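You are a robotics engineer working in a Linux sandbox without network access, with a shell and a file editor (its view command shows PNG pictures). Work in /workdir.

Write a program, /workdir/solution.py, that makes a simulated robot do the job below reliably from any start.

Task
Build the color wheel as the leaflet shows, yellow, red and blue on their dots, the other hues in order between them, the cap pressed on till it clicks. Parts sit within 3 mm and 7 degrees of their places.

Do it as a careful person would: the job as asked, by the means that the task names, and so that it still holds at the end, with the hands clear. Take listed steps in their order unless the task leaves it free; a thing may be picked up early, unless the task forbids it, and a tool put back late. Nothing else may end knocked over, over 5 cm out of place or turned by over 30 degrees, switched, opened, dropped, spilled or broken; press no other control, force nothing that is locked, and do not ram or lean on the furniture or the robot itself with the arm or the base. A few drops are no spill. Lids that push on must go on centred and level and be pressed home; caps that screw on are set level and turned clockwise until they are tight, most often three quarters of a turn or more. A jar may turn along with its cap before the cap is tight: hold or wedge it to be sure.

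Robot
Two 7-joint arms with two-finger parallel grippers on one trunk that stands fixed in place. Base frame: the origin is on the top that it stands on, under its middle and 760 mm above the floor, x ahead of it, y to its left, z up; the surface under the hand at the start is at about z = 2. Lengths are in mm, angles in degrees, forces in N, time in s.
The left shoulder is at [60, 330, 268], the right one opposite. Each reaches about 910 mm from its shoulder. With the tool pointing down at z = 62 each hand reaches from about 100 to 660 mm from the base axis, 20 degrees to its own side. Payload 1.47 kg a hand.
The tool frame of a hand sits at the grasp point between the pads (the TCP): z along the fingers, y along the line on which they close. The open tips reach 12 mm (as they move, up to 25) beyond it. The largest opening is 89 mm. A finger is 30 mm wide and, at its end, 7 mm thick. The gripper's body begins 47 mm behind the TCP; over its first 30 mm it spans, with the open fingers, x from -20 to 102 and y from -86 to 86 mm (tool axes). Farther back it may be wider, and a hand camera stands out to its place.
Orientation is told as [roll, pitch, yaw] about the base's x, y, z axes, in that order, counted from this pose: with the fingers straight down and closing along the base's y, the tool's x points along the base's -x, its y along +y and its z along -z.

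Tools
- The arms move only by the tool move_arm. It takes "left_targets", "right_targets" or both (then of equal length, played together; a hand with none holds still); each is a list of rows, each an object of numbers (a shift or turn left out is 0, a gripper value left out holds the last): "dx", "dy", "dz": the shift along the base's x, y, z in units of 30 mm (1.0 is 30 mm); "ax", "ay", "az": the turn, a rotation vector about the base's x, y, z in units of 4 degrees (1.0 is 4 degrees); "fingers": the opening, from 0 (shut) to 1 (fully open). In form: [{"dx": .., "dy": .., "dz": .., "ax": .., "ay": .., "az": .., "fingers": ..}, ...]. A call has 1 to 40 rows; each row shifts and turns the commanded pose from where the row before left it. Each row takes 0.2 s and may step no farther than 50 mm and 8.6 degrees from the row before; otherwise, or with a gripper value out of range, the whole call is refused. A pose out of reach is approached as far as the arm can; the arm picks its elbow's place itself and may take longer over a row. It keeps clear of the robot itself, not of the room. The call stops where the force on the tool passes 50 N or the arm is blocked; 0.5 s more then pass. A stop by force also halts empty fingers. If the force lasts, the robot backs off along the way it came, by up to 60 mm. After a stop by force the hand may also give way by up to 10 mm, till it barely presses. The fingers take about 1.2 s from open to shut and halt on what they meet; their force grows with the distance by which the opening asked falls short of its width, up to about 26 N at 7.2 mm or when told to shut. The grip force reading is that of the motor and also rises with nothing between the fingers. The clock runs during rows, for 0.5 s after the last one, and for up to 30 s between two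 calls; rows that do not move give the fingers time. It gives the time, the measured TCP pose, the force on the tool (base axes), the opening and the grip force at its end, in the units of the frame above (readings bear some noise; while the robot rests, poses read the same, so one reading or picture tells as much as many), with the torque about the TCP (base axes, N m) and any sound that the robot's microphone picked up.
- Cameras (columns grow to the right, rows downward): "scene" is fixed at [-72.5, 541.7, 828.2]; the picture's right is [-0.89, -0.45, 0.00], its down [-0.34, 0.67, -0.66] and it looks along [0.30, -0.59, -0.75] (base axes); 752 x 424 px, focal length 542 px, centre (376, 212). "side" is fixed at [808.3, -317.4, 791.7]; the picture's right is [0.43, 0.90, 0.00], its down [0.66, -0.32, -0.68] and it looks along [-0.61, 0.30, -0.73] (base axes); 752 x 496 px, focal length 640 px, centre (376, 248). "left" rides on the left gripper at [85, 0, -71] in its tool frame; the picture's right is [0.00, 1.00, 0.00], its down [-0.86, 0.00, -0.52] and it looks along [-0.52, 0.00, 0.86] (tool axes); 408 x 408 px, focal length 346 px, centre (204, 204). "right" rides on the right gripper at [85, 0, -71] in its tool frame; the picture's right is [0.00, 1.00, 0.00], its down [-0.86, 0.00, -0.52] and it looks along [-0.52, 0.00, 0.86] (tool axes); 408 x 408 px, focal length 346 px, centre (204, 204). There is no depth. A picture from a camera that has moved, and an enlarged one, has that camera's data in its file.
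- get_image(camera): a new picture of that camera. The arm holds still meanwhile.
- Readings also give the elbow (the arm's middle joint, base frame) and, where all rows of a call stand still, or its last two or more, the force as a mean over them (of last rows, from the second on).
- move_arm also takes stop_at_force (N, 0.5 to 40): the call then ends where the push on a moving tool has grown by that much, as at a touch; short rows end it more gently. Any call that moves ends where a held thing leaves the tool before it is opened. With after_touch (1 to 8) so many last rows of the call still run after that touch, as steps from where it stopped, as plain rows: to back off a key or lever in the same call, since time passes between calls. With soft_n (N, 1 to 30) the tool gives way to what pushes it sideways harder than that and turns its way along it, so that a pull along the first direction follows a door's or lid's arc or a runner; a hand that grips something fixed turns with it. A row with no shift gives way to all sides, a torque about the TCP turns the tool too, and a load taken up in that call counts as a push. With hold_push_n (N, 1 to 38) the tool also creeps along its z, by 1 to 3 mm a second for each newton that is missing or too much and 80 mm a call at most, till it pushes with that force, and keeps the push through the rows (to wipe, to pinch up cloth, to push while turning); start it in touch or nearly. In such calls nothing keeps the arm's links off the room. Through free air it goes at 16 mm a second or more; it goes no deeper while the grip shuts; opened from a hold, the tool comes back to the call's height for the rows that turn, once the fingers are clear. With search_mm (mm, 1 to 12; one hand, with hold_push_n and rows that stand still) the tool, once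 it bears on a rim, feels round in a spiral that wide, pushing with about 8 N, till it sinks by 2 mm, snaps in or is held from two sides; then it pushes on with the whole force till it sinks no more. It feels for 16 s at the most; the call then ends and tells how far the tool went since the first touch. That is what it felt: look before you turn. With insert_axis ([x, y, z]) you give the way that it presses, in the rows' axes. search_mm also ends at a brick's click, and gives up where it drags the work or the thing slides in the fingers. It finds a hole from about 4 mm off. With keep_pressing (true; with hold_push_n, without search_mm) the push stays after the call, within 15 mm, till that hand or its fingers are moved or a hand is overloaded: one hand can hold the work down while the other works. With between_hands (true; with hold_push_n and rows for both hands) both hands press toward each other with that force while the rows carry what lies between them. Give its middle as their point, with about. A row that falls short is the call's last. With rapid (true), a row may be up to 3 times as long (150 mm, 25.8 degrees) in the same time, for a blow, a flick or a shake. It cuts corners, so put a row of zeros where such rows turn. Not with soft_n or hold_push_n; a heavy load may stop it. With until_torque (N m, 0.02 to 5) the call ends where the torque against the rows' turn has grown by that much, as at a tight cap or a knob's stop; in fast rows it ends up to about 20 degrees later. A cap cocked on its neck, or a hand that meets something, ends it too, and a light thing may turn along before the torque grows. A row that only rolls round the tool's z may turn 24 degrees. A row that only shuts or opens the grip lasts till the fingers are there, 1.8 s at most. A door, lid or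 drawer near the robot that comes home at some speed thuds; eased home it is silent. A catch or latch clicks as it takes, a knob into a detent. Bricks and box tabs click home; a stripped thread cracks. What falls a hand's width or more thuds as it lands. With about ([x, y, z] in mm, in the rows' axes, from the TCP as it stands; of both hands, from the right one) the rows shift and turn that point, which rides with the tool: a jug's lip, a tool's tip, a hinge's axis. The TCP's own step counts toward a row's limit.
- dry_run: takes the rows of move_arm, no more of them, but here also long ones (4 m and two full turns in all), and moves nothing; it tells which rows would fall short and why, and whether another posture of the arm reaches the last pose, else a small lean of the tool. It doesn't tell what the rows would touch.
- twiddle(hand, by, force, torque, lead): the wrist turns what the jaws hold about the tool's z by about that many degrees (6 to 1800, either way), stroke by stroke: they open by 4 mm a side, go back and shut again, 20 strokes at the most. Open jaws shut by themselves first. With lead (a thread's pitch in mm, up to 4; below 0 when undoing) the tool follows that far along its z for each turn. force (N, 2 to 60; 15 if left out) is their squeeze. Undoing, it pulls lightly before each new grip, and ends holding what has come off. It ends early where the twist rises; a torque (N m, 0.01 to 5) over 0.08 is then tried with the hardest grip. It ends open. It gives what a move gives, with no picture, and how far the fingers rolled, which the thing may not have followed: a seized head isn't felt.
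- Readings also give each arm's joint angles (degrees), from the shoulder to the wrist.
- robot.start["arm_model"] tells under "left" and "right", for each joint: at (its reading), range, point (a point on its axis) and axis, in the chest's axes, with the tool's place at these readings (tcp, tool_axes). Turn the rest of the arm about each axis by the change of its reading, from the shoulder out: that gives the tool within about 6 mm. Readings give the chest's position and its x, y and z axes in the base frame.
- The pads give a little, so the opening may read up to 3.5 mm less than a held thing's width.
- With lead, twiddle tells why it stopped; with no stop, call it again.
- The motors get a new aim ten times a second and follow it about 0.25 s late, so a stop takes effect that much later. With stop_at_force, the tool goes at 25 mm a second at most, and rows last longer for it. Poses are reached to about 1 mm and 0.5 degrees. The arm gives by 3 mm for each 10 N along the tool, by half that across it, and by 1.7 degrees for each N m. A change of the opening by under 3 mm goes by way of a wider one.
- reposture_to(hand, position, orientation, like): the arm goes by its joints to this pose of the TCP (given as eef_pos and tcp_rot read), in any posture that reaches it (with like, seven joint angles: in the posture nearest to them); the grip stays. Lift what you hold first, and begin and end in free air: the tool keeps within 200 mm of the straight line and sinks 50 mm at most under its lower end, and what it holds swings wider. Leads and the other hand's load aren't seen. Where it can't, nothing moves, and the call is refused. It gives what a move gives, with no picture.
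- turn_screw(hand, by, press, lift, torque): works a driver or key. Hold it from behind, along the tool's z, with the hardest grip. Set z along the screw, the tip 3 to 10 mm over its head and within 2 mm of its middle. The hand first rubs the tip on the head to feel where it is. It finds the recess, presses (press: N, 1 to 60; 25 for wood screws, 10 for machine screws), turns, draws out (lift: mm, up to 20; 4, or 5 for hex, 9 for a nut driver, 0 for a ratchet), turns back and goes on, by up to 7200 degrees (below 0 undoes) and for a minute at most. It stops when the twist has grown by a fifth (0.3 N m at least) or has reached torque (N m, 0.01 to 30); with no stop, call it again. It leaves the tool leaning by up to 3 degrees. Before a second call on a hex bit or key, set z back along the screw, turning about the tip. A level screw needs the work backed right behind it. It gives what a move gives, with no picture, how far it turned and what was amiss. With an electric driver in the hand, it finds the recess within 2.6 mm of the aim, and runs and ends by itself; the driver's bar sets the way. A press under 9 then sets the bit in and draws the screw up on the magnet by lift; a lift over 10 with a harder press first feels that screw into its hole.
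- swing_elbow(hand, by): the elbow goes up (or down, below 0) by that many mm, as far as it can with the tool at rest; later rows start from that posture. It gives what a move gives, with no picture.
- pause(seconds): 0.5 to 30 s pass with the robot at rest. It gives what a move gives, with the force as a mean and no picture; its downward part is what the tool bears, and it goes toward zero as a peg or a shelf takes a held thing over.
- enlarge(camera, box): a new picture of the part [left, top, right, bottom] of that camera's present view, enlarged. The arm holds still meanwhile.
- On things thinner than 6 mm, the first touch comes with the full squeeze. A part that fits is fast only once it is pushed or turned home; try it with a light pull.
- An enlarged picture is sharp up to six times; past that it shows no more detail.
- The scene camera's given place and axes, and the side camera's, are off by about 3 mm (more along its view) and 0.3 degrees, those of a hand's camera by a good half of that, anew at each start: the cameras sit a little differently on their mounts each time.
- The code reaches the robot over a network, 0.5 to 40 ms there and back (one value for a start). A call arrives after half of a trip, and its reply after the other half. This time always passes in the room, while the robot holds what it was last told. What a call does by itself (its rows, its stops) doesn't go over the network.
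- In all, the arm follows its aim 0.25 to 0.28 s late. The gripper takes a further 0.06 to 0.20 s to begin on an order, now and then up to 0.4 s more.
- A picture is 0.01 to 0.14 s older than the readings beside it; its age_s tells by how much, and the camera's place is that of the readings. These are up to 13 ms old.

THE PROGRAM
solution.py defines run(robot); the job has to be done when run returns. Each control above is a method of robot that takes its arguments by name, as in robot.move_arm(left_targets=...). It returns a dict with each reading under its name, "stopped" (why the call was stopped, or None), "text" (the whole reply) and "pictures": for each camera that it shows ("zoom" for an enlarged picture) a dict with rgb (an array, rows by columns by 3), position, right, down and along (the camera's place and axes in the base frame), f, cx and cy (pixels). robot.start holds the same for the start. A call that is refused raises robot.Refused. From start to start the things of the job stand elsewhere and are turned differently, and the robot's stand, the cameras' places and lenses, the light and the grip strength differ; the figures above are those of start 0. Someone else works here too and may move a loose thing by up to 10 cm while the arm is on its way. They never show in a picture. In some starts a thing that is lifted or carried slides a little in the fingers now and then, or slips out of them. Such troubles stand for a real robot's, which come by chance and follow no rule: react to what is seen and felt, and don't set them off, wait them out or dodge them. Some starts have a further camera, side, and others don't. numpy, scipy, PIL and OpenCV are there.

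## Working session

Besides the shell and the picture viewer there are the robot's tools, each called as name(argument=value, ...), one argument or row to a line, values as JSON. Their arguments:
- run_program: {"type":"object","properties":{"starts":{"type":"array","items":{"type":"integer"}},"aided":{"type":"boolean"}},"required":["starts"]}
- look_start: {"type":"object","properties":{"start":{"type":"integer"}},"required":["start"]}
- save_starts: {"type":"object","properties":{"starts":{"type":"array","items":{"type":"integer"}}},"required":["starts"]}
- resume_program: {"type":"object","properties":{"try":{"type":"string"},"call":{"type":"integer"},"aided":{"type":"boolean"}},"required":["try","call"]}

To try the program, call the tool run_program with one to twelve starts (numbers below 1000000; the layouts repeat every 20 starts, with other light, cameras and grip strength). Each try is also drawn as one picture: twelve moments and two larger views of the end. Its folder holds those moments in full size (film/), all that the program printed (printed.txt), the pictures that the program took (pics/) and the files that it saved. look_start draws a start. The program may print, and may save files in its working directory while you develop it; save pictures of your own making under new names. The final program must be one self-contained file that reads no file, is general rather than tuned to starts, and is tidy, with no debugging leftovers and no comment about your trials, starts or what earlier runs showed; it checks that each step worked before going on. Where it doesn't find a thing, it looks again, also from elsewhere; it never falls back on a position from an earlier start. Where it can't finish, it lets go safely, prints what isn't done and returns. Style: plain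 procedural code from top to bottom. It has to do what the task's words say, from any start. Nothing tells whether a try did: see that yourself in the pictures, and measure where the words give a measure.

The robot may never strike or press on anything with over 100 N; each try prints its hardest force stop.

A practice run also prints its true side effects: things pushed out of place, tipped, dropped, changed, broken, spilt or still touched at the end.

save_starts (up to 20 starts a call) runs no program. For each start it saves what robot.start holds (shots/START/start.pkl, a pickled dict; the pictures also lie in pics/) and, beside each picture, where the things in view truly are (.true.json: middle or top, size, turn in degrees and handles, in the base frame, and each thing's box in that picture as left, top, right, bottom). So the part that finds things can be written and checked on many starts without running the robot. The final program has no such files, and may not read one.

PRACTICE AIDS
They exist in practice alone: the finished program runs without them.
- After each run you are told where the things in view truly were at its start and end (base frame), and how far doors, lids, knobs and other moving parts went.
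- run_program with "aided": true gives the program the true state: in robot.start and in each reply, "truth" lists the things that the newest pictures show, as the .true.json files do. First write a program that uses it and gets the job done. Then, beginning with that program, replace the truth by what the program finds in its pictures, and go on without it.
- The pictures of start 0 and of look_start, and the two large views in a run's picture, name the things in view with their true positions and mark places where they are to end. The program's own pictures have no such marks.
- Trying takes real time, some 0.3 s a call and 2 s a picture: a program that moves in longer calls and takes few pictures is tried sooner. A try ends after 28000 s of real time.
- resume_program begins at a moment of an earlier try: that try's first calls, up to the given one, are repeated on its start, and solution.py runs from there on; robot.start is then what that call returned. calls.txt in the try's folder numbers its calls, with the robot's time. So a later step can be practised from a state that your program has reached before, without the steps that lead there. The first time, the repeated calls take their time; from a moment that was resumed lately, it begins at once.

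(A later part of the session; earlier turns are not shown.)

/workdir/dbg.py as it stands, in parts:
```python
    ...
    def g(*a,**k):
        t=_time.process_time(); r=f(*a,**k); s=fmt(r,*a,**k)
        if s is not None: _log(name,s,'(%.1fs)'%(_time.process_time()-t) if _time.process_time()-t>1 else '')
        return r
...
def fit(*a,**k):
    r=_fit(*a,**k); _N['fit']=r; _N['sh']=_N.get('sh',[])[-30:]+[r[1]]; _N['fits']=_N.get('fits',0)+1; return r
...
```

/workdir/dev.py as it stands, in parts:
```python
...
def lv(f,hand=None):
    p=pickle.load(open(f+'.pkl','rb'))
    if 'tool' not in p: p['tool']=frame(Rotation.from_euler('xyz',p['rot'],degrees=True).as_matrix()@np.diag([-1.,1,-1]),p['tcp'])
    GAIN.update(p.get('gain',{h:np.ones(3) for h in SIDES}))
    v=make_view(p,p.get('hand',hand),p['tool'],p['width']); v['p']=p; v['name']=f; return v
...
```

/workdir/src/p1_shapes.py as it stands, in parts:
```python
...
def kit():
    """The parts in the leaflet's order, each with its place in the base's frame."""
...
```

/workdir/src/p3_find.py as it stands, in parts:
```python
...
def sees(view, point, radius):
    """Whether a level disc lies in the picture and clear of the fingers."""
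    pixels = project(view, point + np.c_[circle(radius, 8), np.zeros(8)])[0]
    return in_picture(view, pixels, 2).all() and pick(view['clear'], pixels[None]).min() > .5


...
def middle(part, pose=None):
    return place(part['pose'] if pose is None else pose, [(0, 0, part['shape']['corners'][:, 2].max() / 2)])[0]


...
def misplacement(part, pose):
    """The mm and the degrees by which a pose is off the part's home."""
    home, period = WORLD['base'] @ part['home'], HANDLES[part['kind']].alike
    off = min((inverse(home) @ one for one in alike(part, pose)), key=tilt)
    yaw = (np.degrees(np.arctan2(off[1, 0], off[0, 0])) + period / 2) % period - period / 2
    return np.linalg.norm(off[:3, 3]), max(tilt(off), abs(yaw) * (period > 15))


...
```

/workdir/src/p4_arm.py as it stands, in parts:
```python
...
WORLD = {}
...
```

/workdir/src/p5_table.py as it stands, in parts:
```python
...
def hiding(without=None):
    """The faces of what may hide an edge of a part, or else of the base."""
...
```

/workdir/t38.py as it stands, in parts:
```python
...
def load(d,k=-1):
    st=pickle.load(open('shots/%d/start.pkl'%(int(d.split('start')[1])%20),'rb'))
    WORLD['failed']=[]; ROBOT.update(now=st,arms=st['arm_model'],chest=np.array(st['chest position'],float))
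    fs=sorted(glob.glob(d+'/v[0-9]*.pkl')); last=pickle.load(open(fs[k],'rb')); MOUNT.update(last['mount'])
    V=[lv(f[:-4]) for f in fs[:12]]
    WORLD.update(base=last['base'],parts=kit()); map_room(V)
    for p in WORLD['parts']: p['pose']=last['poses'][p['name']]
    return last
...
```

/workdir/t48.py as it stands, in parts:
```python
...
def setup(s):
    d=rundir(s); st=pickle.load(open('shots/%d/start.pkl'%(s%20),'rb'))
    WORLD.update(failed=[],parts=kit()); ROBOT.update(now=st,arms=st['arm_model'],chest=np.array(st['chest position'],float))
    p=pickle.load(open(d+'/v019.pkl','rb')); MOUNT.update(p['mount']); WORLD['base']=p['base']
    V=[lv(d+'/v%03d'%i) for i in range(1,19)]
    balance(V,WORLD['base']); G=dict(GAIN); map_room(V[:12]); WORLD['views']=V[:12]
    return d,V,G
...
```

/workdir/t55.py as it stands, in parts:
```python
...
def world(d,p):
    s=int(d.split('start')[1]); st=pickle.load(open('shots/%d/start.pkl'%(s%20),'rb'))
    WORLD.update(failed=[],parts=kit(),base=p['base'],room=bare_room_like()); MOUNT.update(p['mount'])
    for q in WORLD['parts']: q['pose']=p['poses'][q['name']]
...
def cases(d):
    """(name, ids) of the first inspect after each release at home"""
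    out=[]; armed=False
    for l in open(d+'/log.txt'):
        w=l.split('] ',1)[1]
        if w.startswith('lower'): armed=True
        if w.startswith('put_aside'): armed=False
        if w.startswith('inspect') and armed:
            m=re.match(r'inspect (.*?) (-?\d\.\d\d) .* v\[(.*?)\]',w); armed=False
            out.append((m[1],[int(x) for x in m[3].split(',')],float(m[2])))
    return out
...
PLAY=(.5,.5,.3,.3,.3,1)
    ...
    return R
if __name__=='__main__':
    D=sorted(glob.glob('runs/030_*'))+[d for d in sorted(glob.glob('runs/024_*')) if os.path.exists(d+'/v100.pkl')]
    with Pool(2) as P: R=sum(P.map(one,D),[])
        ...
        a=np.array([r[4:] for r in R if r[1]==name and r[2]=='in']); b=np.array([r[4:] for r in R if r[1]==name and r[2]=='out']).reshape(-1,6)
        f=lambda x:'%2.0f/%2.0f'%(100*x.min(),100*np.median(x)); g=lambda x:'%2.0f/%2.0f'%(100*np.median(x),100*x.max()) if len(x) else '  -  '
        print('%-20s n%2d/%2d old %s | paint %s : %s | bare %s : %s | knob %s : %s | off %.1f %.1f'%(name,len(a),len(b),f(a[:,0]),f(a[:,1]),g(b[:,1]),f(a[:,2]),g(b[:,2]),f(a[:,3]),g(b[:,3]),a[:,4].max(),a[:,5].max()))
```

```bash
cd /workdir; cat > t56.py <<'EOF'
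from t55 import *
def upper(form):
    keep=form['edges'][:,0,2]>.38*form['corners'][:,2].max()
    return dict(form,edges=form['edges'][keep],sharp=form['sharp'][keep])
def st(views,part,PLAY=(.5,.5,.3,.3,.3,1.5)):
    home=WORLD['base']@part['home']; others=hiding(part)
    pb,b=fit(views,part['shape'],home,None,PLAY,(1.5,1,.7),others)
    k=fit(views,upper(part['shape']),pb,None,[.01]*6,(1,),others)[1]
    return (b,k)+misplacement(part,pb)
def reviews(d):
    out=[]; looks=[]
    for l in open(d+'/log.txt'):
        w=l.split('] ',1)[1]
        if w.startswith('look') and 'None' not in w: looks.append(int(w.split('->')[1].split()[0]))
        if w.startswith('review'): out.append(looks[-3:])
    return out
def one(d):
    R=[]
    for name,ids,sh in cases(d):
        V=[lv(d+'/v%03d'%i) for i in ids]; world(d,V[-1]['p']); names=[q['name'] for q in WORLD['parts']]; k=names.index(name)
        R.append((d[5:],name,'in',ids[0])+st(V,WORLD['parts'][k]))
        for q in WORLD['parts'][k+1:]:
            if q['pose'] is not None and misplacement(q,q['pose'])[0]<20: continue
            c=middle(q,WORLD['base']@q['home'])
            if all(sees(v,c,18) for v in V) and (not q['on_pin'] or q is WORLD['parts'][k+1] or k<3 and q['kind']=='collar'): R.append((d[5:],q['name'],'out',ids[0])+st(V,q))
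    for ids in reviews(d):
        V=[lv(d+'/v%03d'%i) for i in ids]; world(d,V[-1]['p'])
        for q in WORLD['parts']:
            R.append((d[5:],q['name'],'rin' if q['pose'] is not None and misplacement(q,q['pose'])[0]<6 else 'rout',ids[0])+st(V,q))
    p=pickle.load(open(d+'/v019.pkl','rb')); world(d,p); V=[lv(d+'/v%03d'%i) for i in (13,14,15)]
    for q in WORLD['parts']: R.append((d[5:],q['name'],'rout',13)+st(V,q))
    return R
if __name__=='__main__':
    D=sorted(glob.glob('runs/030_*'))+[d for d in sorted(glob.glob('runs/024_*')) if os.path.exists(d+'/v100.pkl')]
    with Pool(2) as P: R=sum(P.map(one,D),[])
    pickle.dump(R,open('v/t56.pkl','wb'))
    for name in [q['name'] for q in kit()]:
        a,b,c,e=[np.array([r[4:] for r in R if r[1]==name and r[2]==t]).reshape(-1,4) for t in ('in','out','rin','rout')]
        f=lambda x:'%s/%2.0f'%(np.sort(100*x)[:3].round().astype(int),100*np.median(x)); g=lambda x:'%2.0f/%2.0f'%(100*np.median(x),100*x.max()) if len(x) else '  -  '
        print('%-20s upper %s : %s | review %s : %s | off %.1f %.1f'%(name,f(a[:,1]),g(b[:,1]),f(c[:,1]),g(e[:,1]),a[:,2].max(),a[:,3].max()))
    for r in R:
        if r[2][-2:]=='in' and r[5]<.45: print(r[:4],np.round(r[4:],2))
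EOF
time OMP_NUM_THREADS=1 python t56.py | head -60
```

```text
blue center piece    upper [59 63 67]/77 :   -   | review [40 46 51]/67 : 14/28 | off 0.7 0.7
red center piece     upper [61 63 71]/78 : 12/15 | review [41 45 49]/69 : 13/26 | off 1.2 0.6
yellow center piece  upper [47 55 64]/77 : 14/36 | review [35 40 41]/66 : 12/19 | off 1.0 0.9
blue tile            upper [71 72 73]/83 : 16/29 | review [62 63 64]/75 : 18/35 | off 0.9 0.7
red tile             upper [47 55 55]/84 : 15/21 | review [35 62 62]/74 : 16/24 | off 0.9 0.8
yellow tile          upper [73 76 79]/87 : 12/26 | review [63 64 65]/78 : 17/28 | off 1.2 0.7
green tile           upper [68 74 80]/88 : 12/12 | review [58 63 63]/74 : 15/25 | off 1.0 1.1
violet tile          upper [42 71 72]/83 :  9/14 | review [52 56 62]/75 : 16/24 | off 1.0 1.2
orange tile          upper [63 69 72]/86 : 14/17 | review [48 59 59]/74 : 17/32 | off 0.9 0.8
lime tile            upper [67 69 69]/78 : 23/43 | review [52 53 54]/68 : 19/27 | off 0.8 0.7
teal tile            upper [41 66 68]/76 : 21/34 | review [47 48 50]/65 : 19/39 | off 0.9 0.9
indigo tile          upper [58 62 67]/77 : 20/42 | review [41 41 47]/66 : 16/25 | off 0.9 1.0
magenta tile         upper [59 66 72]/78 : 17/40 | review [42 45 47]/67 : 18/29 | off 1.1 0.8
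vermilion tile       upper [66 66 66]/74 : 18/45 | review [44 50 51]/65 : 19/35 | off 1.1 0.9
amber tile           upper [63 68 69]/75 : 21/40 | review [36 49 50]/65 : 17/35 | off 0.8 1.5
collar               upper [13 17 73]/81 : 23/52 | review [52 54 57]/72 : 20/37 | off 0.7 0.2
pointer              upper [22 29 74]/80 : 19/24 | review [55 55 61]/75 : 16/21 | off 1.3 0.5
cap                  upper [71 71 72]/81 : 29/38 | review [63 65 66]/75 : 19/33 | off 1.0 0.2
('030_start103', 'pointer', 'in', 215) [0.32 0.29 0.34 0.18]
('030_start103', 'red tile', 'rin', 313) [0.61 0.35 0.5  0.27]
('030_start103', 'indigo tile', 'rin', 313) [0.51 0.41 0.36 0.19]
('030_start32', 'yellow center piece', 'rin', 186) [0.77 0.44 0.54 0.15]
('030_start89', 'pointer', 'in', 186) [0.22 0.22 0.1  0.17]
('030_start91', 'violet tile', 'in', 113) [0.66 0.42 0.58 1.17]
('030_start91', 'amber tile', 'rin', 302) [0.42 0.36 0.96 0.46]
('024_start26', 'collar', 'in', 189) [0.16 0.17 0.2  0.03]
('024_start29', 'teal tile', 'in', 125) [0.76 0.41 0.35 0.12]
('024_start29', 'vermilion tile', 'rin', 191) [0.74 0.44 0.17 0.6 ]
('024_start29', 'red center piece', 'rin', 196) [0.86 0.45 0.6  0.44]
('024_start33', 'yellow center piece', 'rin', 214) [0.91 0.4  0.55 0.03]
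('024_start34', 'collar', 'in', 193) [0.13 0.13 0.29 0.04]
('024_start34', 'indigo tile', 'rin', 168) [0.77 0.41 0.13 0.33]
('024_start34', 'blue center piece', 'rin', 240) [0.79 0.4  0.91 0.27]
('024_start34', 'yellow center piece', 'rin', 240) [0.86 0.35 0.99 0.57]
('024_start34', 'magenta tile', 'rin', 240) [0.71 0.42 0.93 0.04]
('024_start36', 'yellow center piece', 'rin', 182) [0.9  0.41 0.28 0.09]
('024_start38', 'red center piece', 'rin', 191) [0.84 0.41 1.08 0.12]
real	1m22.796s
user	2m32.746s
sys	0m3.488s
```

```bash
cd /workdir; grep -n 'plan pointer' runs/030_start89/log.txt runs/030_start103/log.txt | cut -c1-150; for s in 89 103; do echo == $s; awk '/plan pointer/{c++} c==1' runs/030_start$s/log.txt | grep -v '] look' | head -14 | cut -c1-170; done
```

```text
runs/030_start89/log.txt:335:[771 1164] plan pointer right  lean 15 pitch 15 c[ 9.  0. 12.] rest None 
runs/030_start89/log.txt:459:[1069 1781] plan pointer left  lean 0 pitch 0 c[ 0.  0. 11.] rest None 
runs/030_start103/log.txt:374:[825 1303] plan pointer right  lean 15 pitch 15 c[ 9.  0. 12.] rest None 
runs/030_start103/log.txt:403:[894 1453] plan pointer left  lean 0 pitch 0 c[ 0.  0. 11.] rest None 
== 89
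[771 1164] plan pointer right  lean 15 pitch 15 c[ 9.  0. 12.] rest None 
[775 1168] support 0.78 v[178] [ 257.  -424.8   15.2] y176.0 t0.1 
[779 1176] take_hold True w21.8 
[784 1182] held v179 True w21.8 s[33 33] n58 moved [-2.7  2.3  3.2 -0.5 -1.2 -0.1] off [ 4.   2.8 34.4  0.6 -1.3  0.3]
[785 1182] base_in_place True 0.87 [-0.3  0.2 -0.6  0.  -0.  -0. ] 
[788 1184] held v181 True w21.8 s[22 31] n58 moved [ 0.   0.  -0.1 -0.1 -0.1  0. ] off [ 0.1  0.7 37.9  0.1 -0.1  0.3]
[789 1184] base_in_place True 0.89 [-0.4  0.1 -0.5 -0.  -0.   0. ] 
[792 1188] held v183 True w21.8 s[26 22] n58 moved [ 0.  -0.  -0.1 -0.  -0.1 -0. ] off [-0.1  0.1 23.3 -0.2  0.1  0.2]
[794 1192] lower high 11.2 off [-3.5  0.8  0.3] F[-0.2  0.   2.2] 
[796 1195] lower high 10.3 off [-0.5 -0.   0.1] F[-0.7  0.5 -0.3] 
[796 1195] onto_pin True high 10.3 
[812 1227] inspect pointer 0.34 [262.9 -67.3  21.5] y115.3 t0.0 mid [262.9 -67.3  26.9] v[186, 187]  (5.3s)
[812 1227] inspect pointer 0.34 [262.9 -67.3  21.5] y115.3 t0.0 mid [262.9 -67.3  26.9] v[186, 187]  (12.3s)
[818 1259] inspect pointer 0.24 [ 234.4 -469.5    6.3] y3.9 t0.0 mid [ 234.4 -469.5   11.7] v[188, 189]  (5.2s)
== 103
[825 1303] plan pointer right  lean 15 pitch 15 c[ 9.  0. 12.] rest None 
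[829 1307] support 0.84 v[210] [ 266.9 -298.    15.8] y-0.0 t0.2 
[833 1315] take_hold True w22.3 
[839 1321] held v211 True w22.3 s[31 29] n58 moved [-0.4  0.2 -0.2 -0.1  0.2 -0. ] off [-0.1 -1.  36.6 -0.  -0.3  0. ]
[840 1321] base_in_place True 0.82 [ 0.1 -0.5  0.  -0.  -0.  -0. ] 
[843 1325] held v213 True w22.3 s[85] n2 moved [-0.2 -0.   0.1 -0.1  0.2  0. ] off [-1.1  0.6 22.7 -0.3 -0.1  0. ]
[845 1326] held v214 True w22.3 s[88] n2 moved [-0.1 -0.   0.1 -0.2  0.1  0. ] off [ 0.4 -0.4 23.8  0.1 -0.1  0. ]
[847 1330] lower high -1.0 off [ 0.2 -0.4  0. ] F[-0.2 -1.6  1.3] 
[847 1330] onto_pin True high -1.0 
[857 1345] inspect pointer 0.54 [267.7  59.7  49.4] y-7.3 t0.1 mid [267.7  59.7  54.8] v[215, 216]  (8.9s)
[869 1395] inspect pointer 0.32 [ 293.8 -344.9    2.7] y171.2 t0.0 mid [ 293.8 -344.9    8.1] v[219, 220]  (5.5s)
[869 1395] inspect pointer 0.32 [ 293.8 -344.9    2.7] y171.2 t0.0 mid [ 293.8 -344.9    8.1] v[219, 220]  (10.4s)
[883 1430] inspect pointer 0.35 [407.1 558.4   1.6] y169.5 t0.0 mid [407.1 558.4   7. ] v[223, 224]  (8.2s)
[883 1430] inspect pointer 0.35 [407.1 558.4   1.6] y169.5 t0.0 mid [407.1 558.4   7. ] v[223, 224]  (17.5s)
```

```bash
cd /workdir; cat src/p6_plan.py
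```

```text
# ---------------------------------------------------------------- choosing a grip

# Width of the knob or body, the opening to go round it, the heights between which it is gripped, the height that the
# pads must stay above, the degrees between the ways to close on it and between turns that leave the part alike.
Handle = collections.namedtuple('Handle', 'width opening low high floor closings alike')
HANDLES = {'center': Handle(12.2, 22, 9, 24.3, 11, 15, 360), 'round tile': Handle(12.2, 22, 9, 24.3, 11, 15, 360),
           'square tile': Handle(11.5, 21, 9, 21.6, 11, 90, 360), 'collar': Handle(16.9, 24, .5, 23.5, -99, 15, 15),
           'pointer': Handle(21.6, 31, .5, 10.5, 2, 180, 180), 'cap': Handle(16, 24, .5, 12, -99, 15, 15),
           'tile plate': Handle(32, 52, .5, 8.4, -99, 90, 360), 'center plate': Handle(37.5, 50, .5, 8.4, -99, 180, 360)}
# A part whose knob is hard to get at can be taken by either end of its plate, and set down in a better place.
PLATES = {'center': 'center plate', 'round tile': 'tile plate', 'square tile': 'tile plate'}


def profiles(handle):
    """Tool poses on a part that close along its y, and what each costs for a less sure hold."""
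    axis, found = np.linspace((0, 0, handle.low), (0, 0, handle.high), 40), []
    for pitch, aside in itertools.product(range(-180, 180, 15), (0, -6, 6, -11.5, 11.5) + (-16, 16) * (handle.floor < 0)):
        fitting = []
        for depth in np.arange(8.5, -3, -1):
            grip = shift(z=(handle.low + handle.high) / 2) @ turn(y=pitch) @ DOWN @ shift(-aside, 0, depth - 25)
            x, _, z = place(inverse(grip), axis).T
            contact = ((np.abs(x) < 14) & (z < 24)).mean() * (handle.high - handle.low)
            if contact > 5.5 and place(grip, box((-15.5, 15.5), (0,), (0, 25)))[:, 2].min() >= handle.floor:
                fitting.append((grip, 30 / contact + abs(aside) / 20))
        found += fitting[:8:2] if handle.floor < 0 else fitting[:1]
    return np.array([grip for grip, _ in found]), np.array([cost for _, cost in found])


def at_both_ends(grips, costs):
    return np.concatenate([turn(z=90) @ shift(x=end) @ grips for end in (-8, 8)]), np.tile(costs + 6, 2)


PROFILES = {name: at_both_ends(*profiles(handle)) if name in PLATES.values() else profiles(handle) for name, handle in HANDLES.items()}
APPROACH = 65


def backed(poses, distance):
    """Tool poses drawn back from a grip, as near to straight up as the pads allow."""
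    closing, drawn = poses[..., :3, 1], poses.copy()
    drawn[..., :3, 3] += distance * unit(np.array([0, 0, 1]) - closing[..., 2:] * closing)
    return drawn


def ease(hand, poses, width, maps, margin=1.2):
    """What it costs to have the tool at each pose; infinite where it would touch something or be cramped."""
    lean = tilt(poses @ DOWN)
    cost, at = np.full(len(poses), np.inf), np.nonzero(lean < 62)[0]
    if len(at):
        coarse = np.c_[poses[at, :3, :3].reshape(-1, 9) * 50, (poses[at, :2, 3] - poses[at[0], :2, 3]) / 70].round()
        _, one, same = np.unique(coarse, axis=0, return_index=True, return_inverse=True)
        angles, slack = postures(hand, poses[at[one]])
        slack = np.where(forearm_clearance(maps, hand, angles) > 0, slack, -99)[same.ravel()]
        slack = np.min([slack, column_gap(hand, poses[at]), column_gap(hand, backed(poses[at], APPROACH))], 0)
        at, slack = at[slack > 4], slack[slack > 4]
        gap, roomy = clearance(maps, poses[at], width), clearance([maps[1]] * 2, poses[at], width) > 0
        stretch = np.linalg.norm(poses[at, :2, 3] - shoulder(hand)[:2], axis=1)
        cost[at] = np.where(gap > margin, (lean[at] / 12) ** 2 + np.maximum(25 - slack, 0) ** 2 / 50 + np.maximum(3 - gap, 0)
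                            + 1.5 * ~roomy + np.maximum(stretch - 400, 0) / 60, np.inf)
    for failed in (pose for other, pose in WORLD['failed'] if other == hand):
        near = np.linalg.norm(poses[:, :3, 3] - failed[:3, 3], axis=1) < 40
        cost += near * (3 + 12 * ((poses[:, :3, :3] * failed[:3, :3]).sum((1, 2)) > 2.8))
    return cost


def grip_costs(hand, handle, pose, width, maps, wanted=slice(None)):
    """The cost of each of a handle's profiles at each turn about the part's axis."""
    grips, step = PROFILES[handle][0], HANDLES[handle].closings // 15
    costs = np.full((len(grips), len(TURNS)), np.inf)
    poses = pose @ TURNS[::step] @ grips[wanted, None]
    costs[wanted, ::step] = ease(hand, poses.reshape(-1, 4, 4), width, maps).reshape(poses.shape[:2])
    return costs


def alike(part, pose):
    """The poses that a part may be taken to have. A round one is turned to have its y level."""
    if HANDLES[part['kind']].alike == 15:
        pose = pose @ turn(z=np.degrees(np.arctan2(pose[2, 1], pose[2, 0])))
    return [pose, pose @ shift(z=24) @ turn(y=180)] if part['kind'] == 'collar' else [pose]


def picks(part, start, handle):
    """The ways to pick a part up by a handle: hand, the pose that it is taken to have, handle, and the costs of the grips."""
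    maps, poses = obstacles(part), alike(part, start)
    if HANDLES[handle].alike == 15 and tilt(start) > 45:
        poses += [pose @ turn(z=7.5) for pose in poses]
    return [(hand, pose, handle, grip_costs(hand, handle, pose, HANDLES[handle].opening, maps) + PROFILES[handle][1][:, None])
            for hand, pose in itertools.product(SIDES, poses)]


def best_move(part, ways, target):
    """The cheapest of the ways to pick a part up that also lets it be put at a pose: cost, hand, pose, handle and grip."""
    maps, moves = obstacles(part), []
    for hand, pose, handle, costs in ways:
        least = costs.min(1)
        cheap = np.isfinite(least) & (least <= np.sort(least)[:60].max())
        put = grip_costs(hand, handle, target, HANDLES[handle].width + 6, maps, cheap)
        costs = costs + np.min([np.roll(put, k, 1) for k in range(0, len(TURNS), HANDLES[handle].alike // 15)], 0)
        profile, k = np.unravel_index(costs.argmin(), costs.shape)
        moves.append((costs[profile, k], hand, pose, handle, TURNS[k] @ PROFILES[handle][0][profile]))
    return min(moves, key=lambda move: move[0])


def homes(part):
    """Where a part may be let go to end at home, and what that costs: the collar can slide the last of the way."""
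    return [(WORLD['base'] @ part['home'] @ shift(z=drop), drop / 3) for drop in ((0, 8, 16) if part['kind'] == 'collar' else (0,))]


def rests(part, attitudes):
    """For some free spots on the table or the tile tray, poses in which a part touches them, turned all round."""
    heights, cells, scores = obstacles(part)[0], map_cells(), []
    size = np.linalg.norm(part['shape']['corners'][:, :2], axis=1).max()
    tile_tray = (np.abs(heights - TRAY_TOP) < .5) & (cells[..., 1] > WORLD['base'][1, 3])
    for flat, bonus in ((heights < TABLE + .1, 0), (tile_tray, 30 * part['on_pin'])):
        spare = cv2.distanceTransform(flat.astype(np.uint8), cv2.DIST_L2, 5) * CELL - size
        scores.append(bonus + np.minimum(spare, 40) + 5 * np.minimum(spare - 12, 0) - np.linalg.norm((cells - (250, 0)) * (.25, .06), axis=2))
    score = np.where(cells[..., 0] > 130, np.max(scores, 0), -np.inf)
    turned = [spin @ frame(attitude[:3, :3]) for attitude in attitudes for spin in TURNS[::3]]
    found = []
    for _ in range(4):
        spot, level = cells.reshape(-1, 2)[score.argmax()], heights.ravel()[score.argmax()]
        found.append([shift(*(spot - middle(part, pose)[:2]), level - lowest(part, pose)) @ pose for pose in turned])
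        score[np.linalg.norm(cells - spot, axis=2) < 90] = -np.inf
    return found


def way_home(part, ways):
    moves = [(best_move(part, ways, home), extra) for home, extra in homes(part)]
    return min(((move[0] + extra, *move[1:]) for move, extra in moves), key=lambda move: move[0])


def plan(part):
    """A hand, the part's pose, a handle and a grip that take it home, or to the pose to rest it in that follows; else None."""
    ways = picks(part, part['pose'], part['kind'])
    cost, *move = way_home(part, ways)
    if cost < (55 if tilt(part['pose']) > 55 else 35):
        return *move, None
    attitudes = [np.eye(4), part['pose']] + [turn(y=90)] * (part['kind'] == 'cap')
    if part['kind'] in PLATES:
        ways += picks(part, part['pose'], PLATES[part['kind']])
        attitudes += [turn(*45 * unit(np.cross(part['pose'][2, :3], (0, 0, 1))))] * bool(tilt(part['pose']) > 55)
    for poses in rests(part, attitudes):
        for first, rest in sorted(((best_move(part, ways, rest), rest) for rest in poses), key=lambda pair: pair[0][0]):
            settled = rest if tilt(rest) > 55 else shift(*rest[:2, 3], lowest(part, rest)) @ turn(z=twist(rest)[5])
            if first[0] < cost and way_home(part, picks(part, settled, part['kind']))[0] < min(50, cost - 12):
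                return *first[1:], rest
    return (*move, None) if np.isfinite(cost) else None
```

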